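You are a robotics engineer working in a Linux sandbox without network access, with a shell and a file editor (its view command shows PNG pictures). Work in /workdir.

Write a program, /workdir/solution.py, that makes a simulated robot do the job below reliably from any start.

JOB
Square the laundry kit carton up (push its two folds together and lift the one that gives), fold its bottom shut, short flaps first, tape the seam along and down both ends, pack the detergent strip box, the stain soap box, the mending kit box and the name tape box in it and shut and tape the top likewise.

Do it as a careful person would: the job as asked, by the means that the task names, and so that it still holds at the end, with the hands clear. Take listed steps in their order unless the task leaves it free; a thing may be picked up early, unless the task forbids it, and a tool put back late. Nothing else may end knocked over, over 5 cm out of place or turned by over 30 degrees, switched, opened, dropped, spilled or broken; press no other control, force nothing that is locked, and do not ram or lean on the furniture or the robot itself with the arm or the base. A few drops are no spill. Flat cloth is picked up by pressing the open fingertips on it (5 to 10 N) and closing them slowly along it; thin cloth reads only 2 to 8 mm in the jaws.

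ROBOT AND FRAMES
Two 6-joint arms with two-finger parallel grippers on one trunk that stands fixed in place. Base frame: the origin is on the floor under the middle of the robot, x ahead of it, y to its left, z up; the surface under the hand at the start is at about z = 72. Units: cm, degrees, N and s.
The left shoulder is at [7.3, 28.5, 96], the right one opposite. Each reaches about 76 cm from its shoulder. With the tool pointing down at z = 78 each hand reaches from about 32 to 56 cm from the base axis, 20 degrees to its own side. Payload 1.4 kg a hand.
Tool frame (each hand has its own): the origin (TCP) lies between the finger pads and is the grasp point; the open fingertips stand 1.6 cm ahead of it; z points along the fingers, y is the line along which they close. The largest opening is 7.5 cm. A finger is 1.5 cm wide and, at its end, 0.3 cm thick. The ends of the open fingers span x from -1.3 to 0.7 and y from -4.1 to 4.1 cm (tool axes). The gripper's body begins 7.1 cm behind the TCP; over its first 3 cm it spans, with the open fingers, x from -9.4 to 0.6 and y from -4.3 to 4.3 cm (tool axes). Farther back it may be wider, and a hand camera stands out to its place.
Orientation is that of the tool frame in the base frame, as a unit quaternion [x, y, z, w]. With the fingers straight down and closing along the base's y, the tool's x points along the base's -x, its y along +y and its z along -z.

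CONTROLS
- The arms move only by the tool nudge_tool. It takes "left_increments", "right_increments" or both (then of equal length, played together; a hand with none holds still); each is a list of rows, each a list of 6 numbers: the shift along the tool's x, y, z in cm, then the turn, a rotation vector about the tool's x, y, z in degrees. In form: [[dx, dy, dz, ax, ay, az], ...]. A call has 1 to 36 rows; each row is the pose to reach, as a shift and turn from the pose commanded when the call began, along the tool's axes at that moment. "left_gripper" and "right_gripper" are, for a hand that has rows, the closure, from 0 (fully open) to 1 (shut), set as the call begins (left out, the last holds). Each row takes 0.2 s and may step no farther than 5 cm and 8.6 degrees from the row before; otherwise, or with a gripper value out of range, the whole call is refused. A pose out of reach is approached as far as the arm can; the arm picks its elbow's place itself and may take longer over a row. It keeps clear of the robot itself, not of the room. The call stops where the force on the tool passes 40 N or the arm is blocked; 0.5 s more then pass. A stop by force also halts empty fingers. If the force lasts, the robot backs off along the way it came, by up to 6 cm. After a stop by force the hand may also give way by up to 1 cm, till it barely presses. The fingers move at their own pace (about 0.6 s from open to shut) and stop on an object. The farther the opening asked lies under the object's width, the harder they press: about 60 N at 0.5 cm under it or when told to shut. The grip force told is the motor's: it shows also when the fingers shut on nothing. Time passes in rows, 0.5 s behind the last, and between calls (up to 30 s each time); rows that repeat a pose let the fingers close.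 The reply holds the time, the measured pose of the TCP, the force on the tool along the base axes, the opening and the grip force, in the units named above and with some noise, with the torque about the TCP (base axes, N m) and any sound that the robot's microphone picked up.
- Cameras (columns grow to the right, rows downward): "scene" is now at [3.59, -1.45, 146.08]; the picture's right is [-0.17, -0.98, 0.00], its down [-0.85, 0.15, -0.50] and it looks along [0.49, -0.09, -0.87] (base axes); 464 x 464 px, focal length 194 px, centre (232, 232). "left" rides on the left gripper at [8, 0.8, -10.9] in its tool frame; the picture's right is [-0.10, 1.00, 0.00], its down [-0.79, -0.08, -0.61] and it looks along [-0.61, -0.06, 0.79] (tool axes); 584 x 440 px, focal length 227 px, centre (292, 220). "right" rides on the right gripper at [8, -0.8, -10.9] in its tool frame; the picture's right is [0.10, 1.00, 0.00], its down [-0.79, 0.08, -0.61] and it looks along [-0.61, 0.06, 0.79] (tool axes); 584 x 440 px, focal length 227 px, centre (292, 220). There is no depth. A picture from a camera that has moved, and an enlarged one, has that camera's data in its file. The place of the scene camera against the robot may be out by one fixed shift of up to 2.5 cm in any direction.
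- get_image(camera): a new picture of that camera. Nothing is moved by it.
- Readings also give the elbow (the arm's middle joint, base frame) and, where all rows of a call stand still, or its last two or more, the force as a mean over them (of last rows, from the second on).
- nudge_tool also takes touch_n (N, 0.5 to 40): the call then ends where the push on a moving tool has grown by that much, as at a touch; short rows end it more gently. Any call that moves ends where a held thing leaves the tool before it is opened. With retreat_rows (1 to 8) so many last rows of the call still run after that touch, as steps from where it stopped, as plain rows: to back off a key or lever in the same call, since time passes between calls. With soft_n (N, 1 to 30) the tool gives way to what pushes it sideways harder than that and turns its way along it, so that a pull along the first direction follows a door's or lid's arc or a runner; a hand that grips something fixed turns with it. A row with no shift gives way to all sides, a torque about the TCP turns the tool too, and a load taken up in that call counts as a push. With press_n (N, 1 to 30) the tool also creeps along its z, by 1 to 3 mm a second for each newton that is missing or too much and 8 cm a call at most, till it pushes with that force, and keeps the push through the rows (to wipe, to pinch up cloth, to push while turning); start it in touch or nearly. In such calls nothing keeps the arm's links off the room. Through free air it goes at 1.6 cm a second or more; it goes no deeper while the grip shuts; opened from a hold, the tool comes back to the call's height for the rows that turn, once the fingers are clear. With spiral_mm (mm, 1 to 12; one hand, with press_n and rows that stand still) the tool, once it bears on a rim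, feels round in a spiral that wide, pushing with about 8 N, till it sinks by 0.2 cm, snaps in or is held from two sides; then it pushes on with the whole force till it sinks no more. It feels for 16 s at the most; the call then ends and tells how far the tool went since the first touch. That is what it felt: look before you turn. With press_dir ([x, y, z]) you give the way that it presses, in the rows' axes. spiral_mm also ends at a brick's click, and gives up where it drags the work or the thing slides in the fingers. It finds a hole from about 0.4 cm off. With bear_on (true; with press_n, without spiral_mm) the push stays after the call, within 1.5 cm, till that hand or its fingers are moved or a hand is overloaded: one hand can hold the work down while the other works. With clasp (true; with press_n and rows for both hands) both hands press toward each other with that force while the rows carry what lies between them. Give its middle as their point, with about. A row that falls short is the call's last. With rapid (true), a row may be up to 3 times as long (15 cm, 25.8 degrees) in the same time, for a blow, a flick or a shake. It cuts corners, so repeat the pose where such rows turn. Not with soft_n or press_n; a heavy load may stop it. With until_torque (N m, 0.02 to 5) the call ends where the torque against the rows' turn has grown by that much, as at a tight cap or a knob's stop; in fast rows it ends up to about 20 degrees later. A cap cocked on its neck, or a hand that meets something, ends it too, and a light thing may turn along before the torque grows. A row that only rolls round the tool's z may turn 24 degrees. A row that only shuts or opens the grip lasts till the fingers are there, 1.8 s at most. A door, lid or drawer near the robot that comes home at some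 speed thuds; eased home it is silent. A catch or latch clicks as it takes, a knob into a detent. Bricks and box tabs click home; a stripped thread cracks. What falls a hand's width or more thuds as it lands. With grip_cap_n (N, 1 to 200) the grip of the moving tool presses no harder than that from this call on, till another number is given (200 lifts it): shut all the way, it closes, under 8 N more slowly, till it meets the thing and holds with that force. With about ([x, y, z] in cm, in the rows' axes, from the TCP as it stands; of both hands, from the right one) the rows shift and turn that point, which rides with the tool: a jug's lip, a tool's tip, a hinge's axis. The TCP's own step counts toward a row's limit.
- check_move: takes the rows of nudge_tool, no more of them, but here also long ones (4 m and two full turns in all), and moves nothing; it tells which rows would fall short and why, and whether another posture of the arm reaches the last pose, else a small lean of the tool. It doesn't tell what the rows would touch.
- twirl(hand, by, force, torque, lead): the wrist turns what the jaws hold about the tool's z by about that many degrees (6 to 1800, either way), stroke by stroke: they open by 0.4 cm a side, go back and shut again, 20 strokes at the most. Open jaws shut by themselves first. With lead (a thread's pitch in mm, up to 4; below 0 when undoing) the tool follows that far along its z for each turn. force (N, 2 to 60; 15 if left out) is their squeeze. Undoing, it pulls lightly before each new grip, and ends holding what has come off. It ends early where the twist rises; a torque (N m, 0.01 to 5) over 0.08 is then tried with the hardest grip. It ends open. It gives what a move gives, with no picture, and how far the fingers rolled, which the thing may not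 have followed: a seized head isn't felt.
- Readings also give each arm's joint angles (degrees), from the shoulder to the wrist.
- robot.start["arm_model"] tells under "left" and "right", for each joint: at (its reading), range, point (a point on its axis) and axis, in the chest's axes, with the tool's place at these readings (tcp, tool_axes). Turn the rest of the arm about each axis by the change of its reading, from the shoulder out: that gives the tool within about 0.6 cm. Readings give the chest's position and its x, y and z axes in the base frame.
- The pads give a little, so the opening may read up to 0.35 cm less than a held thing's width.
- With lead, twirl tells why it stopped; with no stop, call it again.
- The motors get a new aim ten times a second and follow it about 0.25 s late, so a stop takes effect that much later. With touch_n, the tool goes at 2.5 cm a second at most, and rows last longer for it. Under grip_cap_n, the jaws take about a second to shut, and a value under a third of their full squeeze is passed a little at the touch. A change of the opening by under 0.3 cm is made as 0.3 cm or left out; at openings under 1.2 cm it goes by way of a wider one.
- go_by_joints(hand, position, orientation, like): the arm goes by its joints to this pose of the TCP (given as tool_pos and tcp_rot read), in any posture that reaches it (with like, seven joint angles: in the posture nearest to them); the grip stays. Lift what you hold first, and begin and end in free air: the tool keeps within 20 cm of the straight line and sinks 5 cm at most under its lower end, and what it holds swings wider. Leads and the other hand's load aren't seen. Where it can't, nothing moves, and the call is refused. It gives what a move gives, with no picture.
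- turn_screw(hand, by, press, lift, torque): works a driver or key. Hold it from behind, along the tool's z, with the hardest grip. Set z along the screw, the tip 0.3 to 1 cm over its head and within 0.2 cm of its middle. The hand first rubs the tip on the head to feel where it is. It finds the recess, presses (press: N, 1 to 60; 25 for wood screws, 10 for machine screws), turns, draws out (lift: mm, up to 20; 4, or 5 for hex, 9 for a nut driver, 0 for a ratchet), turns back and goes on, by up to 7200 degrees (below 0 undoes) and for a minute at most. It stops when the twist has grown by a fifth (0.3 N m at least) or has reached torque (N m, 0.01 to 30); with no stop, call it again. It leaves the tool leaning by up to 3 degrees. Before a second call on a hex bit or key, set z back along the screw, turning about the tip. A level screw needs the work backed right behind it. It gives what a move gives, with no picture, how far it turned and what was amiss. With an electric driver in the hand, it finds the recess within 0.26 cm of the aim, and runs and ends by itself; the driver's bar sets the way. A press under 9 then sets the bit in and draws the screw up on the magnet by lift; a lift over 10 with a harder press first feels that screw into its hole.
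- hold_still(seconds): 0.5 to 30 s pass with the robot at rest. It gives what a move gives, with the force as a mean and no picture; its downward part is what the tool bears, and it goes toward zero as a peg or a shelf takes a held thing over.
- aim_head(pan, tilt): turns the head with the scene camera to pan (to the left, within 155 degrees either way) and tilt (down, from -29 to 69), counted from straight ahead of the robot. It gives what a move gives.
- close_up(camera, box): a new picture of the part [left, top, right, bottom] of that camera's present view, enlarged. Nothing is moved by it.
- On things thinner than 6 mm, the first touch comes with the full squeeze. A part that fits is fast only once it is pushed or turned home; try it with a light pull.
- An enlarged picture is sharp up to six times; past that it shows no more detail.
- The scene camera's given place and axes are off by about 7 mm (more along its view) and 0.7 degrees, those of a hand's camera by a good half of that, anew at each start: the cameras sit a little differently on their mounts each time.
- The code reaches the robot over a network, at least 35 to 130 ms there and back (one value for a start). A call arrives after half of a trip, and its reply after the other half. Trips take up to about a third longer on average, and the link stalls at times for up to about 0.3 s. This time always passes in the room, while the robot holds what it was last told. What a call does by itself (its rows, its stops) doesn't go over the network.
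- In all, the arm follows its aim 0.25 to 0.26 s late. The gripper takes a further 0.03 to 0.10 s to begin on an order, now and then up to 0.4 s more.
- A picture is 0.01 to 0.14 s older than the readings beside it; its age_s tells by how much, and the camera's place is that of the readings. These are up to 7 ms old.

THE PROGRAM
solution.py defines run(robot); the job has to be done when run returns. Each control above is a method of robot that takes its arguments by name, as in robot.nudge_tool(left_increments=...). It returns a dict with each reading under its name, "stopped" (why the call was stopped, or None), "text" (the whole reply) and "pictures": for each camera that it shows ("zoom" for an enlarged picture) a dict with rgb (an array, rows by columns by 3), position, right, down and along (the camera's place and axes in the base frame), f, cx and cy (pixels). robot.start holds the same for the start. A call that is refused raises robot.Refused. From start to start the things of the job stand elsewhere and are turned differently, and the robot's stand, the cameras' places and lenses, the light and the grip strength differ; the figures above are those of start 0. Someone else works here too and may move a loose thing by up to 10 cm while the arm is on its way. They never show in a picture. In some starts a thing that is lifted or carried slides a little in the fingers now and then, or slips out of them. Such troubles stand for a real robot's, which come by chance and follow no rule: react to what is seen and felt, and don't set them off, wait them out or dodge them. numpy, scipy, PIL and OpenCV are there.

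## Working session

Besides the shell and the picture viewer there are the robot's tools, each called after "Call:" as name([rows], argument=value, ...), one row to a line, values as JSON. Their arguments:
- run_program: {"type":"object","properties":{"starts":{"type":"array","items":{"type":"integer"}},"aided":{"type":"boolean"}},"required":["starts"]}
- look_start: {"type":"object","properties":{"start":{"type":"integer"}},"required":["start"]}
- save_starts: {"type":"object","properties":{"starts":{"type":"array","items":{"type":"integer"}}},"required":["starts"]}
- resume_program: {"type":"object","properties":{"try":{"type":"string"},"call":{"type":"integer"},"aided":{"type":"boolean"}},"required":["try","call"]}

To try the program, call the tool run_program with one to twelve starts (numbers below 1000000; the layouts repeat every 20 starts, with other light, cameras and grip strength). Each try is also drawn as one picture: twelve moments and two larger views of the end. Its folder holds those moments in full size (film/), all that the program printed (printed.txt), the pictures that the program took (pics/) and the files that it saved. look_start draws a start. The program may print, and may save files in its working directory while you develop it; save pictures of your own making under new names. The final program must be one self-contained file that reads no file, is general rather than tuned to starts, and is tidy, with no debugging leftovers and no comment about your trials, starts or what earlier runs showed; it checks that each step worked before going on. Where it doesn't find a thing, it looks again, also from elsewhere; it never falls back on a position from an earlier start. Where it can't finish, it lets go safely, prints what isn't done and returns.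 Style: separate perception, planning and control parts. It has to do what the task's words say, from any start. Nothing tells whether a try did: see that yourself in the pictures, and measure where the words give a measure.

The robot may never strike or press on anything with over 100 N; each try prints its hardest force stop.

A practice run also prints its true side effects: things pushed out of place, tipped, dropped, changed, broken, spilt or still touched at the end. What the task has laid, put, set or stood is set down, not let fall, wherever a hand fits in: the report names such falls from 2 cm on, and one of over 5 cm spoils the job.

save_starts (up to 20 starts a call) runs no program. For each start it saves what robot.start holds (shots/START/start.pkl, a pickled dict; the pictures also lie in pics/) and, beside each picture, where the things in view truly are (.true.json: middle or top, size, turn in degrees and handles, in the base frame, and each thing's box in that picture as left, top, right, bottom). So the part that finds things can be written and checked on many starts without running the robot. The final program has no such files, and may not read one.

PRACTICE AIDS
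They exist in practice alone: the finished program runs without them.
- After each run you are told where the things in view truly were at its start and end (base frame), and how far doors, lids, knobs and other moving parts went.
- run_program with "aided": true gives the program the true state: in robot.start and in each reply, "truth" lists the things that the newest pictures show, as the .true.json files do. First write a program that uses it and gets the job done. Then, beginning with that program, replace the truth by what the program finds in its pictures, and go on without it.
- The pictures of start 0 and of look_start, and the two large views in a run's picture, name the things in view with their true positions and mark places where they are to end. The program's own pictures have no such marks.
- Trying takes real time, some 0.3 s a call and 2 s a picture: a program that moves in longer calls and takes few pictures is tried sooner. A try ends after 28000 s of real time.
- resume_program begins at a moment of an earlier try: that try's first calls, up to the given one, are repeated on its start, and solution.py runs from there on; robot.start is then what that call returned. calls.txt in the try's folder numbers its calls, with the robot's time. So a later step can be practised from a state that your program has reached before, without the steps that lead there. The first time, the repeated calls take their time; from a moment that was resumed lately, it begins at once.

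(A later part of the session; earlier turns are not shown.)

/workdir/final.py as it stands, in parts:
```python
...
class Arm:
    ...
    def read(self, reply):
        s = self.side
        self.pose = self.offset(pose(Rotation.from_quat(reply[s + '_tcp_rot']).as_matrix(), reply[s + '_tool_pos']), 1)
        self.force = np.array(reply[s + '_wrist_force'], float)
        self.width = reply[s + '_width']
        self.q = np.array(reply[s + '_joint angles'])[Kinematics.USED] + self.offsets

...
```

```bash
cd /workdir && cat mkf && cat head.txt && ls lib && wc -l lib/*.py && tail -n 40 runs/148_start20/log.txt
```

```text
#!/usr/bin/env python3
import glob, re, sys
text = ''.join(open(f).read() for f in sorted(glob.glob('/workdir/lib/[a-m]_*.py')))
drop = re.compile(r"\s*print\(('  |round\(lag\[2\]|self\.left\.force\.round)")
text = ''.join(line for line in text.splitlines(True) if not drop.match(line))
head = open('/workdir/head.txt').read()
open(sys.argv[1], 'w').write(head + text + '\n\ndef run(robot):\n    Job(robot).work()\n')
"""Square up a flat carton, fold and tape its bottom, pack four boxes in it, and fold and tape its top.

The parts, in their order: geometry, models of the things, perception, planning, control, the work cell, skills, the job.
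"""
a_geo.py
b_shapes.py
c_see.py
d_room.py
dbg.py
e_ctl.py
f_cell.py
g_square.py
h_turn.py
i_flaps.py
j_tape.py
k_pack.py
m_job.py
x1.py
x2.py
x3.py
x4.py
   249 lib/a_geo.py
   183 lib/b_shapes.py
   358 lib/c_see.py
   158 lib/d_room.py
   157 lib/dbg.py
   214 lib/e_ctl.py
   327 lib/f_cell.py
   294 lib/g_square.py
   247 lib/h_turn.py
   235 lib/i_flaps.py
   340 lib/j_tape.py
   260 lib/k_pack.py
   112 lib/m_job.py
    31 lib/x1.py
     9 lib/x2.py
    16 lib/x3.py
     2 lib/x4.py
  3192 total
  pair -0.6 ((-30, 50, 30, 0.9), (-30, 50, 30, 0.9))
  pair -0.5 ((-30, 50, 30, 0.9), (-30, 50, 30, 0.9))
  pair -0.5 ((-30, 50, 30, 0.9), (-30, 50, 30, 0.9))
  pinch 5.0 4.5 16.1
  pair -0.5 ((-30, 50, 30, 0.9), (-30, 50, 30, 0.9))
  pair -0.5 ((-30, 50, 30, 0.9), (-30, 50, 30, 0.9))
  pair -0.5 ((-30, 50, 30, 0.9), (-30, 50, 30, 0.9))
  pinch 5.0 5.1 16.0
the carton does not get to its place; trying again
  pair -1.8 ((30, 50, 30, 0.6), (-60, 38, 30, 0.9))
  pair -1.7 ((30, 50, 30, 0.6), (-60, 38, 30, 0.9))
  pair -1.6 ((30, 50, 30, 0.6), (-60, 38, 30, 0.9))
  pinch 5.0 5.9 15.8
  pair -1.9 ((30, 50, 30, 0.6), (-60, 38, 30, 0.6))
  pair -1.6 ((30, 50, 30, 0.6), (-60, 38, 30, 0.9))
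  pair -1.3 ((30, 50, 30, 0.6), (-60, 38, 30, 0.9))
  pinch 5.0 5.6 15.8
  pair -1.8 ((30, 50, 30, 0.6), (-60, 38, 30, 0.9))
  pair -1.6 ((30, 50, 30, 0.6), (-60, 38, 30, 0.9))
  pair -1.5 ((30, 50, 30, 0.6), (-60, 38, 30, 0.9))
  pinch 5.0 4.3 16.2
  pair -1.8 ((30, 50, 30, 0.6), (-60, 38, 30, 0.9))
  pair -1.7 ((30, 50, 30, 0.6), (-60, 38, 30, 0.9))
  pair -1.6 ((30, 50, 30, 0.6), (-60, 38, 30, 0.9))
  pinch 5.0 5.9 15.8
  pair -1.8 ((30, 50, 30, 0.6), (-60, 38, 30, 0.6))
  pair -1.6 ((30, 50, 30, 0.6), (-60, 38, 30, 0.9))
  pair -1.4 ((30, 50, 30, 0.6), (-60, 38, 30, 0.9))
  pinch 5.0 6.1 15.8
  pair -1.8 ((30, 50, 30, 0.6), (-60, 38, 30, 0.9))
  pair -1.6 ((30, 50, 30, 0.6), (-60, 38, 30, 0.9))
  pair -1.5 ((30, 50, 30, 0.6), (-60, 38, 30, 0.9))
  pinch 5.0 5.6 15.8
  pair -1.9 ((30, 50, 30, 0.6), (-60, 38, 30, 0.9))
  pair -1.6 ((30, 50, 30, 0.6), (-60, 38, 30, 0.9))
  pair -1.4 ((30, 50, 30, 0.6), (-60, 38, 30, 0.9))
  pinch 5.0 4.2 15.8
the carton does not get to its place; trying again
#1679 3258s pack 35,-16,78/-39 Bt=-11 Ft=-12 | 34,-17/-40 90,-29,-19,-29,-20 
Stopped: it went wrong too often. Not done: pack the four boxes; fold the top shut; tape the top; put the tape gun back.
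```

```bash
cd /workdir && ./mkf final.py && python3 -m py_compile final.py && grep -n "print(" final.py; grep -n -i "truth\|dbg\|VERBOSE\|open(\|\.save\|imwrite\|pickle\|start 0\|trial\|earlier run\|debug\|TODO\|layout" final.py; grep -n "print(" lib/[a-m]_*.py | head -60; cat > unused.py <<'E'
import ast,sys,re,collections
src=open(sys.argv[1]).read(); t=ast.parse(src)
names=collections.Counter(re.findall(r'[A-Za-z_]\w*',src))
for n in ast.walk(t):
    if isinstance(n,(ast.FunctionDef,ast.ClassDef)) and names[n.name]<2 and not n.name.startswith('__'): print('unused def',n.name,n.lineno)
for n in t.body:
    if isinstance(n,ast.Assign):
        for x in ast.walk(n.targets[0]):
            if isinstance(x,ast.Name) and names[x.id]<2: print('unused const',x.id,n.lineno)
    if isinstance(n,(ast.Import,ast.ImportFrom)):
        for a in n.names:
            k=(a.asname or a.name).split('.')[0]
            if names[k]<2: print('unused import',k)
        print('import at',n.lineno)
for f in ast.walk(t):
    if isinstance(f,ast.FunctionDef):
        st={};ld=set()
        for x in ast.walk(f):
            if isinstance(x,ast.Name):
                if isinstance(x.ctx,ast.Store): st.setdefault(x.id,x.lineno)
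                else: ld.add(x.id)
        for k,l in st.items():
            if k not in ld and k!='_': print('unused local',f.name,k,l)
        for a in f.args.args:
            if a.arg not in ld and a.arg not in('self','_'): print('unused arg',f.name,a.arg,f.lineno)
E
python3 unused.py final.py
```

```text
2878:                print(f'{upset}; trying again')
2896:                    print(upset)
2951:            print(f'Stopped: {failure}. Not done: ' + '; '.join(name for name, _ in self.steps) + '.')
lib/f_cell.py:218:            print('  confirm', thing.name, round(here, 2), round(there, 2), np.round(gap(found.foot, thing.foot), 1), len(views))
lib/g_square.py:115:        print('  shove', thing.name[:5], side, round(best[3], 1), push[0].round(1), push[3], np.round(choice[1:]), round(cost(thing), 1), round(cost(moved(*push)), 1))
lib/g_square.py:128:        print('  stroke', lag.round(1), arm.force.round(), end=' ')
lib/g_square.py:136:        print(round(lag[2], 1), (arm.tip - apply(along[-1], TIP)).round(1), arm.force.round())
lib/g_square.py:185:            print('  bring', apply(inv(self.board.foot), self.carton.foot[:3, 3]).round(1), round(self.carton['yaw'] - self.board['yaw'] - 90), self.plan_folds(self.carton))
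lib/g_square.py:217:        print('  folds', round(free, 1), l, r)
lib/g_square.py:240:        print('  floors', np.round(floors, 2))
lib/g_square.py:250:                print('  push', force, round(self.left.tip[2] - BOARD_Z - floors[0], 2), self.left.force.round(), self.right.force.round())
lib/h_turn.py:87:            print('  pinch', round(asked, 1), round(felt, 1), round(np.linalg.norm(self.left.tip - self.right.tip), 1))
lib/h_turn.py:178:            print('  tip', {round(k): round(v[0], 1) for k, v in plans.items()})
lib/h_turn.py:228:        print('  stand', side, round(left, 1), np.array(choice[:4]), np.round(choice[4]), round(free[choice[4]], 1))
lib/i_flaps.py:79:        print('  flared', [round(self.carton[name]) for name in Carton.UPPER])
lib/i_flaps.py:111:        print('  shorts', self.left.force.round(), self.right.force.round(), round(self.right.tip[2] - self.seam()[2, 3], 1), str(why)[:70])
lib/i_flaps.py:136:        print('  bears', side, (arm.tip - self.seam()[:3, 3])[2].round(1), arm.force.round())
lib/j_tape.py:77:        print('  width', arm.width, arm.force.round())
lib/j_tape.py:144:        print('  topple', side, round(left, 1), choice, costs)
lib/j_tape.py:193:            print('  gun', self.gun.up, np.round(list(self.gun.values.values())), round(left, 1), hold[1], np.round(list(place.values.values())), np.round(place.up, 2))
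lib/j_tape.py:286:        print('  hold', self.left.force.round(), end=' ')
lib/j_tape.py:288:        print(self.left.force.round())
lib/j_tape.py:303:            print('  edge', round(up, 1), rolled(), self.heard[-1:])
lib/j_tape.py:308:        print('  lid', rolled(), self.heard)
lib/j_tape.py:326:        print('  taped', seen.sum(), banded.sum())
lib/k_pack.py:118:        print('  inside', *[f'{100 * view.look_up(view.colour((c,)) * view.clear, opening).mean():.1f}' for _, c in Packet.KINDS.values()])
lib/k_pack.py:185:        print('  stow', np.array(choice), 'depth', round(depth, 1))
lib/k_pack.py:231:        print('  relay', packet.name[:5], side, round(best, 1), pick, spot and np.round(list(spot.values.values())))
lib/k_pack.py:254:            print('  pack', name[:5], round(left, 1), pick)
lib/m_job.py:35:                print(f'{upset}; trying again')
lib/m_job.py:53:                    print(upset)
lib/m_job.py:83:        print('  tape', round(spot['x']), round(spot['y']), spot['yaw'], np.round(self.taping_room(spot)[0], 1), np.round(list(rack.values.values())))
lib/m_job.py:89:        print('  fill', side, round(spot['x']), round(spot['y']), spot['yaw'])
lib/m_job.py:110:            print(f'Stopped: {failure}. Not done: ' + '; '.join(name for name, _ in self.steps) + '.')
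unused def run 2956
import at 5
import at 6
import at 7
import at 8
import at 9
import at 11
import at 12
import at 13
unused local relay best 2815
```

```bash
cd /workdir && cat lib/k_pack.py lib/m_job.py
```

```text
class Packing(Taping):
    """Putting the packets into the carton: two rows and two layers, toward its far end."""
    FLOOR, SQUEEZE = 0.76, 14.0
    SLOTS = {'detergent strip box': (3.9, 0.0), 'stain soap box': (-4.0, 0.0),  # aside of the seam, and over the floor
             'mending kit box': (3.0, 2.8), 'name tape box': (-3.0, 3.0)}

    @staticmethod
    def hand_on(packet, off, lean, tilt=0.0):
        """The hand's pose in a packet's frame, its fingertips `off` ahead of the middle."""
        return tip_at(tool_down(0, lean, tilt), [off, 0, max(0.65, 2 * packet.half[2] - 1.9) + 0.7 * packet.half[1] * sin(abs(tilt))])

    @classmethod
    def hand_over(cls, packet, hold, up):
        """The hand's pose on its way down to a packet, which is as slanted as the hand is tilted."""
        return packet.foot @ shifted(cls.hand_on(packet, *hold), rot(X, hold[2]) @ Z * up)

    @staticmethod
    def gape(packet, aside=0.0):
        return min(OPEN, 2 * (packet.half[1] + abs(aside)) + 2.2)

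    @staticmethod
    def gripped(packet, flip, aside):
        """A packet as a hand takes it, from either end; fingers that come down `aside` of it draw it to their middle."""
        x, y, _ = apply(packet.foot, aside * Y)
        return packet.changed(x=x, y=y, yaw=packet['yaw'] + flip)

    def picks(self, side, packet, leans, tilts, stiff=0.1, aside=0.0):
        """The ranked ways ((flip, aside), off, lean, tilt) for a hand to take a packet; `stiff` is the cost of a degree of tilt."""
        def way(how, *hold):
            return [self.hand_over(self.gripped(packet, *how), hold, up) for up in (0, 3, 6)]

        options = [(abs(off) * 0.2 + abs(tilt) * stiff, ((flip, aside), off, lean, tilt))
                   for flip, off, lean, tilt in itertools.product((0, 180), (0, 1.3, -1.3, -2.6), leans, tilts)]
        return self.ranked(side, options, way, self.gape(packet, aside), but=[packet])

    def stowing(self, carton, packet, off, lean, tilt, along):
        """The hand's poses from over the carton down to the packet's place in it."""
        aside, layer = self.SLOTS[packet.name]
        S, floor = shifted(self.seam(carton), -carton.rim * Z), self.FLOOR + layer
        way = []
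        for share, height, pitch in ((0.3, 19.3, 10), (0.3, 14.5, 3), (0.5, 10.5, 0), (1, floor + 3.8, 0), (1, floor, 0)):
            R = rot(X, math.copysign(tilt, aside)) @ rot(Y, -pitch)
            lift = packet.half[1] * sin(tilt) + packet.half[0] * sin(pitch)
            way.append(S @ pose(R, [along, aside * share, height + lift]) @ self.hand_on(packet, off, lean))
        return way

    def stows(self, side, carton, packet):
        """The ranked ways (off, lean, tilt, along) for a hand to put a packet in."""
        T, half = carton.parts()
        options = [(0.25 * abs(along - 2.3) + 0.03 * tilt, (off, lean, tilt, along)) for off, lean, tilt, along in
                   itertools.product((0, 1.3, -1.3, -2.6), (0, 6, 12, 18, 24), (8, 13, 18), np.arange(1.4, 4.0, 0.8))]
        return self.ranked(side, options, lambda *c: self.stowing(carton, packet, *c), 2 * packet.half[1] + 0.3, but=[self.carton, packet],
                           touch=[Block(T[i], half[i]) for i in range(8)])

    def plan_packing(self, side, packet):
        """The merit, the room left, and a pick and a stow that go together."""
        best = {}
        for stow in self.stows(side, self.carton, packet)[::-1]:
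            best[stow[2][:2]] = stow
        pairs = [(min(pick[1] + 1, stow[1]) + 0.3 * (pick[0] + stow[0]) - 0.08 * abs(pick[2][2] - lean), min(pick[1], stow[1]), pick[2], stow[2])
                 for pick in self.picks(side, packet, range(-6, 34, 6), (0, 7, -7))
                 for (off, lean), stow in best.items() if off == pick[2][1] and abs(pick[2][2] - lean) <= 12]
        return max(pairs, key=lambda pair: pair[0])

    def packer(self, middle):
        """The hand that is nearer to the packets and to the carton's place."""
        places = np.array([middle] + [packet.foot[:2, 3] for packet in self.packets.values()])
        return min(self.arms, key=lambda side: np.linalg.norm(places - self.arms[side].kin.base, axis=1).sum())

    def packing_spot(self):
        """The hand that packs, and the carton where that hand reaches into it and past it best."""
        middle, plans = self.work_place(), []
        flared = self.carton.changed(**dict(zip(Carton.UPPER, (-28, -15) * 2)))
        side = self.packer(middle)
        if side == 'left':
            places = [(middle[0] + x, middle[1] + y, yaw) for x, y, yaw in itertools.product((-1, 1.5), (3, 0, 6), (-28, -34, -22))]
        else:
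            places = [(*apply(self.board.foot, [-1.5, y, 0])[:2], self.board['yaw'] + turn) for y in (0.5, 2) for turn in (6, 12)]
        for x, y, yaw in places:
            spot = flared.changed(x=x, y=y, yaw=yaw)
            rooms = [self.stows(side, spot, Packet(0, 0, 0, name))[0][1] for name in list(Packet.KINDS)[:2]]
            plans.append((min(*rooms, 2.0) + min(self.clearance(spot), 3.0) - 0.001 * len(plans), side, spot))
        return max(plans, key=lambda plan: plan[0])[1:]

    def find_packet(self, name):
        """Find a packet near where it was last known, whichever side of it is up; None if it is not there."""
        last, views = self.packets[name], []
        others = self.loose([last])
        for attempt in range(4):
            side = min(self.arms, key=lambda side: np.linalg.norm(self.arms[side].kin.base - last.foot[:2, 3]) + 8 * (side == 'right'))
            points = apply(last.foot, CORNERS * (last.half + np.array([1, 1, 0]) * (5 + 4 * attempt)))
            taken = [view.posture for view in views if view.camera == side]
            fresh = self.look_from(side, points, unlike=taken, near=22 + 4 * attempt, far=36 + 5 * attempt), self.overview(points, 6 + 5 * attempt)
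            views, fits = views[-2:] + [view for view in fresh if view is not None], []
            for up in (2, 1, 0):
                fits.append(fitted(Packet(last['x'], last['y'], last['yaw'], name, up), views, 12 + 7 * attempt, 90, others))
                if fits[0][1] > 0.62:
                    break
            found, rating = max(fits, key=lambda fit: fit[1])
            if rating > 0.55 - 0.05 * attempt:
                self.packets[name] = found
                return found
        return None

    def lies_inside(self, side, name):
        """Whether a hand's camera, held over the carton, sees a packet's colour through its opening."""
        S = self.seam()
        options = variants((15, 25, 5, 35), (2, 0, 4), (11, 9.5, 13))

        def over(lean, along, up):
            return [S @ tip_at(tool_down(0, lean), [along, 0, up])]

        self.go(side, *over(*self.plan(side, options, over, -1.5, opening=OPEN, but=[self.carton])), OPEN, hold=2)
        view = self.view(side)
        opening = view.project(apply(S, [[x, y, 0] for x in np.arange(-10, 10, 0.3) for y in np.arange(-6.6, 6.7, 0.3)]))
        print('  inside', *[f'{100 * view.look_up(view.colour((c,)) * view.clear, opening).mean():.1f}' for _, c in Packet.KINDS.values()])
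        return view.look_up(view.colour(Packet.KINDS[name][1:]) * view.clear, opening).mean() > 0.012

    def topple_packet(self, packet):
        """Push a packet that stands on edge over onto its face, toward where there is room."""
        def crowded(toward):
            landing = np.array([[*apply(packet.foot, [0, toward * packet.half[1:].sum(), 1]), packet.half[2]]])
            return max(0.0, 1 - min(other.distance(landing) for other in self.obstacles([packet])))

        self.topple(packet, packet.half[1], 2 * packet.half[2] - 1.0, crowded)

    def put_aside(self, spaces, packer):
        """Take the packets off some spaces, as far as the hands can."""
        for name in 2 * list(self.packets)[::-1]:
            if self.crowding(self.packets[name], spaces) > 0.5 and self.find_packet(name):
                with contextlib.suppress(Stuck):
                    self.relay(self.packets[name], packer, spaces)

    def clear_work_place(self):
        """Bring the carton within reach, and put the packets aside if they are in its way or leave it no good place."""
        place = self.work_place(self.packets.values())
        spinning, packer = Cluster(np.array([[*place, BOARD_Z + 1, 13.5]])), self.packer(place)
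        if self.hemmed_in():
            self.put_aside([Block(*self.best_lie(self.carton)[1].bounds()), spinning], packer)
            self.bring_out()
            for name, packet in list(self.packets.items()):
                if self.crowding(packet, [Block(*self.carton.bounds())]):
                    self.find_packet(name)
        if self.place_merit(self.work_place()) < self.place_merit(place, self.packets.values()) - 1.5:
            self.put_aside([spinning], packer)

    def take(self, side, found, how, *hold):
        """Grip a packet gently and lift it."""
        arm, packet = self.arms[side], self.gripped(found, *how)
        T = self.hand_over(packet, hold, 0)
        up = self.hand_over(packet, hold, 1)[:3, 3] - T[:3, 3]
        self.go(side, shifted(T, 5.5 * up), self.gape(packet, how[1]))
        self.confirm(found)
        self.servo(**{side: shifted(T, 3.2 * up)}, tries=1, speed=8)
        self.move(**{side: shifted(arm.aim, -3.2 * up)}, speed=2.5, touch_n=7)
        if arm.tip[2] - apply(T, TIP)[2] < 1.2:
            self.move(**{side: arm.aim}, grip={side: 0.0}, grip_cap_n=self.SQUEEZE, hold=7)
        if abs(arm.width - 2 * packet.half[1]) > 0.7:
            self.release(side, OPEN, shifted(T, 7 * up))
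            raise Upset(f'the {packet.name} was not gripped')
        centres = np.linspace(-1, 1, 3)[:, None] * (packet.half[0] - packet.half[1], 0, 0) + packet.half * Z
        del self.packets[packet.name]
        arm.held, arm.hold = packet, inv(packet.foot) @ T
        arm.load = placed(inv(arm.hold), np.column_stack([centres, np.full(3, packet.half[1] + 0.5)]))
        self.move(**{side: shifted(arm.aim, 5 * up)}, speed=8)

    def set_down(self, side, packet):
        T = packet.foot @ self.arms[side].hold
        self.go(side, shifted(T, 4 * Z), speed=18)
        self.move(**{side: shifted(T, -1.5 * Z)}, speed=2.5, touch_n=5)
        self.packets[packet.name] = packet
        self.release(side, self.gape(packet), shifted(self.arms[side].aim, 6 * Z))

    def stow(self, side, packet, choice, short_of):
        """Lower the held packet to its place, or at most `short_of` cm short of it, and let go."""
        arm, way = self.arms[side], self.stowing(self.carton, packet, *choice)
        self.go(side, way[0], speed=18)
        self.confirm(self.carton)
        self.servo(**{side: way[1]}, tries=1, speed=6)
        lag = arm.aim[:3, 3] - arm.pose[:3, 3]
        self.move(**{side: [shifted(T, lag) for T in way[2:-1] + [shifted(way[-1], -0.8 * Z)]]}, speed=2.5, touch_n=6)
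        depth = arm.pose[2, 3] - way[-1][2, 3]
        print('  stow', np.array(choice), 'depth', round(depth, 1))
        rising = [T for T in way[::-1] if T[2, 3] > arm.pose[2, 3] + 1] or [way[0]]
        if depth > short_of:
            self.move(**{side: rising}, speed=8)
            raise Upset(f'something in the carton is in the way of the {packet.name}')
        self.packets[packet.name] = packet.changed(x=self.carton['x'], y=self.carton['y'])
        self.release(side, min(OPEN, arm.width + 1.0), rising)

    def free_spots(self, packet, avoid):
        """Places (cost, packet) on the board to put a packet down, off the gun's end of it."""
        spots = [packet.changed(x=x, y=y, yaw=yaw) for yaw in range(-90, 91, 30) for x, y, _ in
                 apply(self.board.foot, [[x, y, 0] for x in range(-12, 13, 2) for y in range(2, 41, 2)])]
        outline = (CORNERS[1::2, None] * packet.half * np.array([[1, 1, 1], [0, 1, 1], [0.5, 0, 1]])).reshape(-1, 3)
        balls = np.array([np.column_stack([apply(spot.foot, outline), np.zeros(len(outline))]) for spot in spots])
        free = np.min([thing.distance(balls) for thing in self.obstacles([packet]) + avoid], 0)
        return [(0.01 * math.dist(spot.foot[:2, 3], packet.foot[:2, 3]) + max(0.0, 3.5 - space), (spot,))
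                for spot, space in zip(spots, free) if space > 1.0]

    def relay(self, packet, packer, spaces=()):
        """Carry or push a packet to where the packing hand takes it better, or off spaces that the carton needs."""
        if packet.up != 2:
            return self.topple_packet(packet)
        outward, picks = np.sign(packet.foot[0, 1]) * max(0.0, OPEN / 2 - packet.half[1] - (0.7, 1.2, 0.5)[self.upsets % 3]), {}
        for aside, tilt, least in ((0.0, 8, -0.6), (outward, 11, -0.4), (outward, 14, -1.2)):
            picks = picks or {(side, option[2][0], option[2][2] // 12): option for side in self.arms
                              for option in self.picks(side, packet, range(-12, 48, 6), (0, tilt, -tilt), 0.05, aside)[::-1] if option[1] > least}

        def awkward(there):
            arm, (T, half) = there.foot[:2, 3] - self.arms[packer].kin.base, self.carton.bounds()
            return (abs(np.linalg.norm(arm) - 42) + 0.08 * abs(wrapped(there['yaw'] - heading(arm), 180)) + max(0.0, self.farthest(there) - 17)
                    + 3 * max(0.0, NEAREST_X - there['x']) + 1.5 * self.crowding(there, [*self.bodies([packet]), *spaces, Block(T, half + [3, 3, 0])]))

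        def merits(side, *hold):
            T = self.hand_on(packet, *hold)
            ranked = self.ranked(side, spots, lambda spot: [spot.foot @ T, shifted(spot.foot @ T, 5 * Z)], self.gape(packet), but=[packet])
            return {spot: merit for merit, _, (spot,), _ in ranked}

        spots, plans = self.free_spots(packet, list(spaces)), [(-4.0, None, None, None)]
        if picks and spots:
            handy = merits(packer, -1.3, 18)
            if spaces:
                handy = {spot: 16 - 0.25 * math.dist(spot.foot[:2, 3], self.arms[packer].kin.base) for spot in handy}
            for (side, *_), (merit, _, pick, _) in picks.items():
                for spot, put in merits(side, *pick[1:]).items():
                    plans.append((min(merit, put, handy[spot]) + 0.2 * (merit + put) + 0.7 * (side == packer), side, pick, spot))
        best, side, pick, spot = max(plans, key=lambda plan: plan[0])
        print('  relay', packet.name[:5], side, round(best, 1), pick, spot and np.round(list(spot.values.values())))
        if spot is None:
            self.packets[packet.name] = self.shove(packet, awkward, (3, 6, 9))
        else:
            self.take(side, packet, *pick)
            self.set_down(side, spot)

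    def pack(self, name, side, spot):
        """Find a packet, bring it nearer if need be, and put it in the carton."""
        self.shift_to(spot['x'], spot['y'], self.carton['yaw'] + wrapped(spot['yaw'] - self.carton['yaw'], 180), (3.5, 10))
        for attempt in range(8):
            near = math.dist(self.packets[name].foot[:2, 3], self.carton.foot[:2, 3]) < 18
            inside = near and self.lies_inside(side, name)
            packet = None if inside else self.find_packet(name)
            if packet is None:
                if not (inside or self.lies_inside(side, name)):
                    raise Failed(f'the {name} is not found')
                del self.packets[name]
                return
            if packet.up != 2:
                self.topple_packet(packet)
                continue
            _, left, pick, stow = self.plan_packing(side, packet)
            print('  pack', name[:5], round(left, 1), pick)
            if left < -0.3 and attempt < 2 or left < -1.5:
                self.relay(packet, side)
            else:
                self.take(side, packet, *pick)
                self.stow(side, packet, stow, min(1.9 + 0.9 * self.upsets, 3.7))
        raise Failed(f'the {name} is not packed')


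# ======================================================================================
# The job
# ======================================================================================

class Job(Packing):
    """The steps in their order, each begun afresh after an upset."""

    def __init__(self, robot):
        super().__init__(robot)
        self.home = None
        self.steps = [('find the things', self.begin),
                      ('clear a place to work', self.clear_work_place),
                      ('square the carton up', self.square_up),
                      ('stand it on its top flaps', self.stand),
                      ('fold the bottom shut', lambda: self.fold_shut(False)),
                      ('tape the bottom', self.tape),
                      ('turn the carton over', lambda: self.turn_over(self.work_place())),
                      ('pack the four boxes', self.fill),
                      ('fold the top shut', lambda: self.fold_shut(True)),
                      ('tape the top', self.tape),
                      ('put the tape gun back', self.finish)]

    def persist(self, step, *arguments):
        upsets = 0
        for attempt in range(12):
            self.upsets = upsets
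            try:
                if attempt:
                    self.let_go()
                    self.find_again()
                return step(*arguments)
            except (Upset, ValueError, IndexError) as upset:  # the last two: a fit or a plan had nothing to go by
                print(f'{upset}; trying again')
                upsets += not isinstance(upset, Slip)
            if upsets == 6:
                break
        raise Failed('it went wrong too often')

    def let_go(self):
        """Lift the hands, and put what they hold back where they took it."""
        self.move(*(shifted(arm.pose, 5 * Z * (arm.busy or arm.held is not None)) for arm in self.arms.values()), speed=8)
        self.margin = max(self.margin, 0.0)
        for arm in self.arms.values():
            arm.busy, arm.astray = False, True
        for side, arm in self.arms.items():
            thing = arm.held
            if thing is not None and arm.load is not None:
                try:
                    self.lay_gun(thing) if isinstance(thing, Gun) else self.set_down(side, thing)
                except Upset as upset:
                    print(upset)
            if arm.held is not None:
                below = (arm.pose @ inv(arm.hold))[:, 3]
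                if isinstance(thing, Gun):
                    self.gun = Gun(*below[:2], thing['yaw'], Gun.ON_BACK)
                else:
                    self.packets[thing.name] = thing.changed(x=below[0], y=below[1])
                self.release(side, OPEN, arm.aim)

    def find_again(self):
        if self.carton.stance == 'lying' and not self.carton['short+']:
            self.find_tube(self.carton, 10, 20)
        else:
            self.find_carton(self.carton, 8, 20)

    def begin(self):
        self.survey()
        self.home = self.gun.changed()

    def stand(self):
        if self.carton['spread'] < 80:
            self.square_up()
        self.stand_up(self.work_place())

    def tape(self):
        spot = self.taping_spot()
        rack = self.gun_place(spot)
        if self.carton.stance == 'upright':
            rack = self.gun.changed()
        yaw = self.carton['yaw'] + wrapped(spot['yaw'] - self.carton['yaw'], 180)
        print('  tape', round(spot['x']), round(spot['y']), spot['yaw'], np.round(self.taping_room(spot)[0], 1), np.round(list(rack.values.values())))
        for turn in (0, -180):
            self.persist(self.tape_end, spot, yaw + turn, rack)

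    def fill(self):
        side, spot = self.packing_spot()
        print('  fill', side, round(spot['x']), round(spot['y']), spot['yaw'])
        if max(self.carton['short+'], self.carton['short-']) > -15:
            self.persist(self.open_wide, spot.foot[:2, 3] if side == 'left' else self.work_place(), spot['yaw'])
        for name in Packet.KINDS:
            if name in self.packets:
                self.persist(self.pack, name, side, spot)

    def finish(self):
        place = self.resting_place(self.home)
        self.move_gun(place, min(12.0, 27 - gap(place.frame, self.home.frame)[1]))
        self.find_carton(self.carton)
        points = np.vstack([thing.corners() for thing in self.loose()])
        for side in self.arms:
            self.make_way(side, np.column_stack([points, np.zeros(len(points))]), 11)

    def work(self):
        try:
            while self.steps:
                self.persist(self.steps[0][1])
                del self.steps[0]
        except Exception as failure:
            print(f'Stopped: {failure}. Not done: ' + '; '.join(name for name, _ in self.steps) + '.')
            with contextlib.suppress(Failed):
                self.let_go()
```

```bash
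cd /workdir && sed -n 1,150p lib/h_turn.py; grep -n "fill\|^#" runs/148_start20/log.txt | tail -n 14 | cut -c1-200; awk '/fill/{f=1} f' runs/148_start20/log.txt | head -30 | cut -c1-160;  awk '/fill/{f=1} f' runs/148_start40/log.txt | head -30 | cut -c1-160
```

```text
class Pinch:
    """One of two fingertips that carry the carton between them.

    `stages` lists the carton's motion so far and the hand's turn (a rotation vector), which it follows in part.
    The wall rises `height` above the fingertip, and the hand comes and goes `clear` cm out from it."""

    def __init__(self, arm, point, normal, stages, height, clear):
        self.arm, self.point, self.normal, self.stages, self.height, self.clear = arm, point, normal, stages, height, clear
        self.toward = heading(-stages[len(stages) // 2][0][:3, :3] @ normal)
        self.azimuth = heading(point - [*arm.kin.base, 0])

    def pose(self, yaw, lean, veer, share, stage=0, out=0.0, up=0.0, force=0.0):
        motion, turn = self.stages[stage]
        normal = motion[:3, :3] @ self.normal
        R = spun(share * turn * Z) @ spun(turn * (1, 1, 0)) @ leant(self.azimuth + yaw, lean, self.toward + veer)
        T = tip_at(R, apply(motion, self.point) + normal * (bulge(R, -normal, self.height) + out) + up * Z)
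        return self.arm.kin.straining(T, -force * normal) if force else T

    def task(self, leans, veers, shares):
        options, last = [], len(self.stages) - 1
        for cost, choice in variants((0, 30, -30, 60, -60, 90, -90), leans, veers, shares):
            off = [apply(self.pose(*choice, k), TIP) - apply(self.stages[k][0], self.point) for k in (0, last)]
            options.append((0.5 * cost + 2.5 * max(0.0, np.linalg.norm(off, axis=1).max() - 0.9), choice))
        return options, lambda *c: [self.pose(*c, 0, self.clear, 5), *(self.pose(*c, k, 0, 0, 7) for k in range(0, last + 1, 2)),
                                    self.pose(*c, last, self.clear, 5)]


HANGING = 35.0  # the tube's tilt when it hangs from a hinge of its roof


class Turning(Squaring):
    """Moving the carton about, standing it up and turning it over."""

    def clearance(self, carton, but=()):
        """How far a carton would be from the other things, the platform and from overhanging the board."""
        T, half = carton.bounds()
        grid = np.array(list(itertools.product(np.linspace(-1, 1, 7), np.linspace(-1, 1, 7), (-0.95, -0.3, 0.4, 1))))
        balls = np.column_stack([apply(T, grid * half), np.zeros(len(grid))])
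        over = np.abs(apply(inv(self.board.foot), balls[:, :3])[:, 0]).max() - 16.5
        return min(5.0 - over, *(obstacle.distance(balls) for obstacle in [PLATFORM, *self.obstacles([self.carton, *but])]))

    def spinning_room(self, place, but=()):
        return min(self.clearance(Carton(*place, yaw, 'stilts'), but) for yaw in range(0, 180, 30))

    def strain(self, place):
        """The cost of working at a place: for being off the best one, and far from the left shoulder."""
        return 0.12 * np.linalg.norm((place - WORK_PLACE) * (2, 1)) + 0.6 * max(0.0, math.dist(place, self.left.kin.base) - 53)

    def place_merit(self, place, but=()):
        return min(self.spinning_room(place, but), 3.0) - self.strain(place)

    def work_place(self, but=()):
        """Where the carton is worked on: within reach of both arms, with room to spin it."""
        places = apply(self.board.foot, [[x, y, 0] for x in np.arange(-6, 3.1, 1.5) for y in np.arange(-10, 12.6, 2.5)])[:, :2]
        return max(sorted(places, key=self.strain)[:40], key=lambda place: self.place_merit(place, but))

    def leftward(self, point):
        """The direction in which two hands best face each other across a point."""
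        return unit(unit([*(self.left.kin.base - point[:2]), 0]) - unit([*(self.right.kin.base - point[:2]), 0]))

    def plan_carry(self, points, stages, height, *options):
        """The room left, and both hands' pinches with their choices, for taking two opposite points through stages."""
        normal = unit(points[0] - points[1])
        way = 1 if (stages[len(stages) // 2][0][:3, :3] @ normal) @ self.leftward(points.mean(0)) > 0 else -1
        flare = max(0.0, *(-self.carton[name] for name in Carton.UPPER))
        pinches = [Pinch(arm, point, sign * normal, stages, height, 3 + 0.7 * FLAP * sin(flare))
                   for arm, point, sign in zip(self.arms.values(), points[::way], (way, -way))]
        left, *choices = self.rank_both(*(pinch.task(*options) for pinch in pinches), but=[self.carton])
        return left, pinches, choices

    def carry(self, pinches, choices, squeeze):
        """Close two fingertips on the carton, take it through their stages and let go."""
        def poses(*where):
            return [pinch.pose(*choice, *where) for pinch, choice in zip(pinches, choices)]

        last, clear = len(pinches[0].stages) - 1, pinches[0].clear
        self.go_both(*poses(0, clear, 5), 0.0)
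        self.confirm(self.carton)
        self.move(*poses(0, clear - 0.5), speed=10)
        self.servo(*poses(0, 0.8), tries=1, speed=6)
        asked = squeeze
        for attempt in range(4):
            self.move(*poses(0, 0, 0, asked), speed=4, hold=3)
            felt = np.mean([pinch.arm.force @ pinch.normal for pinch in pinches])
            print('  pinch', round(asked, 1), round(felt, 1), round(np.linalg.norm(self.left.tip - self.right.tip), 1))
            if felt > 0.8 * squeeze or attempt == 3 or self.carton.limp:
                break
            asked += min(squeeze - felt + 1, 0.55 * squeeze)
        ways = zip(*(poses(k, 0, 0, asked) for k in range(1, last + 1)))
        if self.move(*map(list, ways), speed=6, spin=22, hold=2):
            away = unit(self.left.tip - self.right.tip)
            self.move(*([shifted(arm.pose, 3 * arm.way * away + up * Z) for up in (0, 5)] for arm in self.arms.values()), speed=8)
        else:
            self.move(*poses(last, clear - 1.5), speed=4)
            self.move(*poses(last, clear, 5), speed=12)

    def plan_shift(self, start, goal):
        """The best plan for carrying the standing carton from start to goal."""
        turn, plans = goal['yaw'] - start['yaw'], []
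        stages = [(level(*(start.foot[:2, 3] * (1 - s) + goal.foot[:2, 3] * s), start['yaw'] + turn * s, BOARD_Z + up) @ inv(start.foot),
                   Z * turn * (s - 0.5)) for s, up in zip((0, 0.02, 0.25, 0.5, 0.75, 0.98, 1), (0, 0.7, 0.7, 0.7, 0.7, 0.7, 0))]
        rise = start.bounds()[1][2] * 2 - start.rim
        skew = start.limp * (np.clip(0.6 - 0.025 * turn, 0, 1.5) - 7.5 * cos(start['spread']))  # this diagonal keeps the walls square
        for axis in (0, 1):
            normal = start.foot[:3, axis]
            if abs(stages[3][0][:3, :3] @ normal @ self.leftward(goal.foot[:3, 3])) > 0.45:
                points = start.foot[:3, 3] + (start.rim - 3) * Z + np.outer((1, -1), normal * HALF[axis] + skew * start.foot[:3, 1 - axis])
                plans.append(self.plan_carry(points, stages, 3 + rise, (38, 28, 50), (0, 30, -30), (0.6, 0.9, 0.3)))
        return max(plans, key=lambda plan: plan[0], default=(-99, None, None))

    def plan_stage(self, x, y, turn):
        """The carton after the next stage on its way to a place and through a turn, and the plan for that stage."""
        start, plans = self.carton, []
        here, middle = start.foot[:2, 3], self.work_place()
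        stages = [((x, y), share) for share in (1, 0.7, 0.45)] + [(middle, share) for share in (1, 0.7, 0.45, 0.2)]
        if math.dist(here, middle) > 3:
            stages += [(place, share) for place in ((x, y), middle, (here + middle) / 2) for share in (0, -0.25, 0.3)]
        for self.margin, least in ((0.0, 0.0), (-3.0, -0.4)):
            for place, share in stages:
                step = start.changed(x=place[0], y=place[1], yaw=start['yaw'] + share * turn, spread=90)
                plans.append((*self.plan_shift(start, step), step, self.margin))
                if plans[-1][0] > least:
                    return plans[-1][1:4]
        left, pinches, choices, step, self.margin = max(plans, key=lambda plan: plan[0] + 0.3 * plan[4])
        if left < -1.5:
            self.margin = 0.0
            raise Stuck('the hands cannot shift the carton')
        return pinches, choices, step

    def shift_to(self, x, y, yaw, within=(2.5, 9.0)):
        """Carry the standing carton to a place, stage by stage; True if it had to be moved.

        `yaw` less the present one is the whole turn."""
        for tries in range(7):
            turn = yaw - self.carton['yaw']
            if math.dist((x, y), self.carton.foot[:2, 3]) < within[0] and abs(turn) < within[1]:
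                return tries > 0
            pinches, choices, step = self.plan_stage(x, y, turn / math.ceil(max(abs(turn), 1) / 100))
            self.carry(pinches, choices, 5.0 if self.packets else 9.0)
            self.margin = 0.0
            self.find_carton(step, 5, 20)
        raise Upset('the carton does not get to its place')

    def plan_tipping(self, toward, place, turn, pinch, reach, height, roll=56.0):
        """A plan for tipping the carton toward a heading so that it ends at a place, turned a little.

        It tips about the foot edge `reach` ahead of its middle; `pinch` is how far ahead of that middle and how high
        the short walls are held, and `height` how high its middle stands."""
1:#25 61s begin | 28,-27/41 2,0,0,0,0 
52:#255 484s clear_ | 31,-16/58 2,0,0,0,0 
109:#480 L p=45.6,11.9,85.7 c=45.6,11.9,85.7 F=-2,-1,-0 Lw=101  STOP in row 12 (left hand): the arm was blocked (forearm on somethi
110:#492 917s square 40,-10,81/64 Lw=91 | 40,-10/61 91,0,0,0,0 
112:#511 959s stand 34,-16,86/16 Bb=-8 | 34,-17/14 91,0,0,0,0 
114:#561 L p=28.3,-14.4,91.5 c=29.3,-14.6,90.9 F=-3,2,2 R p=39.3,-18.5,91.4 c=39.3,-18.5,91.4 F=3,-0,3 Bb=-18 Fb=-18 Lb=77 Rb=79  STOP ow 1: the arm would meet the other arm; short by 0.3 cm and 1. q=
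116:#592 1122s <lambd 34,-16,86/-11 Bb=53 Fb=53 Lb=90 Rb=98 | 34,-16/-13 90,90,51,90,54 
149:#735 1424s tape_e 34,-16,86/-54 Bb=90 Fb=90 | 34,-16/-57 90,90,90,90,90 rip snap
163:#812 1587s tape_e 35,-17,86/-54 | 35,-18/-57 90,90,90,90,90 rip snap
173:#861 1680s <lambd 29,-14,78/70 Rb=95 | 29,-14/69 90,0,0,0,0 
174:  fill right 28 -26 -43.051796739991524
178:#869 L p=34.3,-0.7,83.6 c=34.0,-1.1,80.2 F=-0,0,1 R p=23.4,-28.7,85.2 c=23.4,-28.7,85.2 F=1,0,0 Lb=90 Rb=95  STOP ow 1: the arm would meet the robot's body; short by 1.7 cm and q=[ 30.  34. 101.  
184:#930 1797s open_w 34,-16,78/-43 Bt=-19 Ft=-19 Lt=-31 Rt=-30 | 34,-17/-45 90,-29,-19,-29,-20 
360:#1679 3258s pack 35,-16,78/-39 Bt=-11 Ft=-12 | 34,-17/-40 90,-29,-19,-29,-20 
  fill right 28 -26 -43.051796739991524
  pair -0.2 ((60, 38, 0, 0.6), (0, 28, 0, 0.6))
  pair -99.0 ((0, 38, 0, 0.6), (30, 38, 30, 0.6))
  pair 0.2 ((60, 38, 0, 0.6), (-60, 28, -30, 0.6))
#869 L p=34.3,-0.7,83.6 c=34.0,-1.1,80.2 F=-0,0,1 R p=23.4,-28.7,85.2 c=23.4,-28.7,85.2 F=1,0,0 Lb=90 Rb=95  STOP ow 1: the arm would meet the robot's body; sho
  pinch 5.0 3.2 23.4
  pinch 7.8 4.9 23.3
  pair -99.0 ((0, 38, 0, 0.6), (-90, 28, 30, 0.6))
  pinch 5.0 4.6 22.4
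  flared [-29, -19, -29, -20]
#930 1797s open_w 34,-16,78/-43 Bt=-19 Ft=-19 Lt=-31 Rt=-30 | 34,-17/-45 90,-29,-19,-29,-20 
  pair -0.5 ((0, 50, 30, 0.6), (-30, 50, 30, 0.6))
  pair -0.6 ((-30, 50, 30, 0.6), (-30, 50, 30, 0.6))
  pair -0.7 ((-30, 50, 30, 0.6), (-30, 50, 30, 0.6))
  pair -0.5 ((90, 28, 0, 0.6), (30, 28, -30, 0.6))
  pinch 5.0 5.9 15.9
  pair -0.6 ((0, 50, 30, 0.6), (-30, 50, 30, 0.6))
  pair -0.5 ((0, 50, 30, 0.6), (-30, 50, 30, 0.6))
  pair -0.3 ((0, 50, 30, 0.6), (-30, 50, 30, 0.6))
  pinch 5.0 6.2 15.5
  pair -0.7 ((0, 50, 30, 0.6), (-30, 50, 30, 0.6))
  pair -0.4 ((0, 50, 30, 0.6), (-30, 50, 30, 0.6))
  pair -0.2 ((0, 50, 30, 0.6), (-30, 50, 30, 0.6))
  pinch 5.0 5.7 15.4
  pair -0.6 ((0, 50, 30, 0.6), (-30, 50, 30, 0.6))
  pair -0.5 ((0, 50, 30, 0.6), (-30, 50, 30, 0.6))
  pair -0.4 ((0, 50, 30, 0.6), (-30, 50, 30, 0.6))
  pinch 5.0 5.9 15.5
  pair -0.7 ((0, 50, 30, 0.6), (-30, 50, 30, 0.6))
  pair -0.5 ((0, 50, 30, 0.6), (-30, 50, 30, 0.6))
  fill right 28 -27 -43.15643101246425
  pair -99.0 ((0, 38, 0, 0.6), (60, 28, 0, 0.9))
  pinch 5.0 3.1 22.6
  pinch 7.8 5.0 22.5
  flared [-35, -12, -31, -24]
#791 1455s open_w 36,-16,78/-43 Bt=-22 Ft=-16 Lt=-32 Rt=-34 | 36,-16/-46 90,-35,-12,-31,-24 
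  pair -0.8 ((-60, 50, 30, 0.6), (-30, 50, 30, 0.6))
  pair -1.1 ((-60, 50, 30, 0.6), (-30, 50, 30, 0.6))
  pair -1.3 ((-60, 50, 30, 0.6), (-30, 50, 30, 0.6))
  pair -0.9 ((90, 28, 0, 0.6), (30, 28, -30, 0.6))
  pinch 5.0 3.7 15.8
  pinch 7.3 6.3 15.6
  pair -1.0 ((0, 50, 30, 0.6), (-30, 50, 30, 0.6))
  pair -0.8 ((0, 50, 30, 0.6), (-30, 50, 30, 0.6))
  pair -0.7 ((0, 50, 30, 0.6), (-30, 50, 30, 0.6))
  pinch 5.0 5.5 15.3
  pair -1.1 ((0, 50, 30, 0.6), (-30, 50, 30, 0.6))
  pair -0.7 ((0, 50, 30, 0.6), (-30, 50, 30, 0.6))
  pair -0.4 ((0, 50, 30, 0.6), (-30, 50, 30, 0.6))
  pinch 5.0 5.4 15.3
  pair -1.1 ((0, 50, 30, 0.6), (-30, 50, 30, 0.6))
  pair -0.8 ((0, 50, 30, 0.6), (-30, 50, 30, 0.6))
  pair -0.6 ((0, 50, 30, 0.6), (-30, 50, 30, 0.6))
  pinch 5.0 5.0 15.3
  pair -1.1 ((0, 50, 30, 0.6), (-30, 50, 30, 0.6))
  pair -0.7 ((0, 50, 30, 0.6), (-30, 50, 30, 0.6))
  pair -0.5 ((0, 50, 30, 0.6), (-30, 50, 30, 0.6))
  pinch 5.0 4.7 15.3
  pair -1.1 ((0, 50, 30, 0.6), (-30, 50, 30, 0.6))
  pair -0.8 ((0, 50, 30, 0.6), (-30, 50, 30, 0.6))
```

```bash
cd /workdir && cat dry.py | head -60 && cat t4.py | head -30 && grep -n "class .*Upset\|class Stuck\|class Failed\|class Slip" -A2 lib/e_ctl.py lib/d_room.py lib/f_cell.py lib/a_geo.py | head -30; grep -n "shift_to" lib/*.py
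```

```text
exec(open('/workdir/off.py').read())
for f in sorted(glob.glob('/workdir/lib/[g-m]_*.py')): exec(open(f).read())
def layout(s,cls):
    class R: start=pickle.load(open(f'/workdir/shots/{s}/start.pkl','rb'))
    T={}
    for k in (s,s+20):
      for f in glob.glob(f'/workdir/shots/{k}/pics/*.true.json'):
        j=json.load(open(f)); j=j if isinstance(j,list) else j.get('things',j)
        for t in j: T[t['name']]=t
    g=cls(R); b=T['black work board']; g.board=Board(*b['centre'][:2],b['yaw']+90); g.margin=0
    g.gun=Gun(*apply(g.board.foot,[4.05,-32.05,0])[:2],g.board['yaw'])
    g.packets={n:Packet(*T[n]['centre'][:2],T[n]['yaw'],n) for n in Packet.KINDS if n in T}
    x,y,_=apply(g.board.foot,[-1,1,0]); g.carton=Carton(x,y,g.board['yaw']+90,'lying')
    return g
def state(run,n):
    src=open('/workdir/lib/dbg.py').read(); exec(src[src.index('def flat(o)'):src.index('def mark(')],globals())
    d=glob.glob(f'/workdir/runs/{run}*')[0]
    class R: start=pickle.load(open(f"/workdir/shots/{int(d.split('start')[1])%40}/start.pkl",'rb'))
    g=Job(R); S=pickle.load(open(d+'/state.pkl','rb')); n=max(k for k in S if k<=n)
    g.__dict__.update(unflat(pickle.loads(S[n]))); g.left,g.right=g.arms['left'],g.arms['right']; g.upsets=0; [(o.values.setdefault("pitch",0.),o.values.setdefault("rise",0.)) for o in (g.gun,g.home) if o is not None]; return g
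exec(open('t3.py').read().split('def dry')[0])
g=rotated(0); mock(g); g.home=g.gun
g.packets['mending kit box']=Packet(44,2.5,-58,'mending kit box'); g.packets['detergent strip box']=Packet(57.3,-18,90,'detergent strip box')
lies,fr,lacks=g.lies
for x in (-7,-4.5,-2,1):
    print(x,[ (int(round(apply(inv(g.board.foot),l.foot[:3,3])[1])),round(l['yaw']-g.board['yaw']-90)) for l,k in zip(lies,lacks) if k<0.6 and abs(apply(inv(g.board.foot),l.foot[:3,3])[0]-x)<.1])
shove=g.shove
def real(thing,cost,lengths):
    got=[]; g.stroke=lambda side,t,way:got.append(way)
    m=shove(thing,cost,lengths); a,b=(apply(inv(thing.foot),apply(got[0][i],TIP)) for i in (4,6))
    d=inv(thing.foot)@m.foot; t=m['yaw']-thing['yaw']
    x,y,_=apply(thing.foot,d[:3,3]*np.array([1-0.35*min(abs(t)/15,1),1,1])+[0,0.06*t,0])
    return thing.changed(x=x,y=y,yaw=thing['yaw']+1.05*t)
g.shove=real
for bx,by,t in ((-1.5,0.5,-2),(-1.2,0.6,-1)):
    x,y,_=apply(g.board.foot,[bx,by,0]); g.carton=Carton(x,y,g.board['yaw']+90+t,'lying',spread=2); print('--',bx,by,t); g.bring_out()
lib/e_ctl.py:7:class Failed(Exception):
lib/e_ctl.py-8-    """A step could not be done."""
lib/e_ctl.py-9-
--
lib/e_ctl.py:11:class Stuck(Failed):
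lib/e_ctl.py-12-    """No hand can get at a thing in the way that was meant."""
lib/e_ctl.py-13-
--
lib/e_ctl.py:15:class Upset(Failed):
lib/e_ctl.py-16-    """A step has to be begun afresh: a thing was moved, has slipped or was in the way."""
lib/e_ctl.py-17-
--
lib/e_ctl.py:19:class Slip(Upset):
lib/e_ctl.py-20-    """A held thing has left the fingers."""
lib/e_ctl.py-21-
--
lib/e_ctl.py:23:class Refusal(Upset):
lib/e_ctl.py-24-    """The robot did not take a call."""
lib/e_ctl.py-25-
lib/h_turn.py:132:    def shift_to(self, x, y, yaw, within=(2.5, 9.0)):
lib/h_turn.py:171:                self.shift_to(*place, self.carton['yaw'] + wrapped(heading(self.leftward(place)) - self.carton['yaw'], 180), (5, 15))
lib/i_flaps.py:75:        self.shift_to(*place, self.carton['yaw'] + wrapped(yaw - self.carton['yaw'], 180))
lib/i_flaps.py:224:            if self.shift_to(*place, self.carton['yaw'] - off + np.clip(off, -8, 6), (3.5 if attempt else 5, 12)) and (packed or attempt):
lib/j_tape.py:333:            self.shift_to(spot['x'], spot['y'], yaw)
lib/k_pack.py:240:        self.shift_to(spot['x'], spot['y'], self.carton['yaw'] + wrapped(spot['yaw'] - self.carton['yaw'], 180), (3.5, 10))
```

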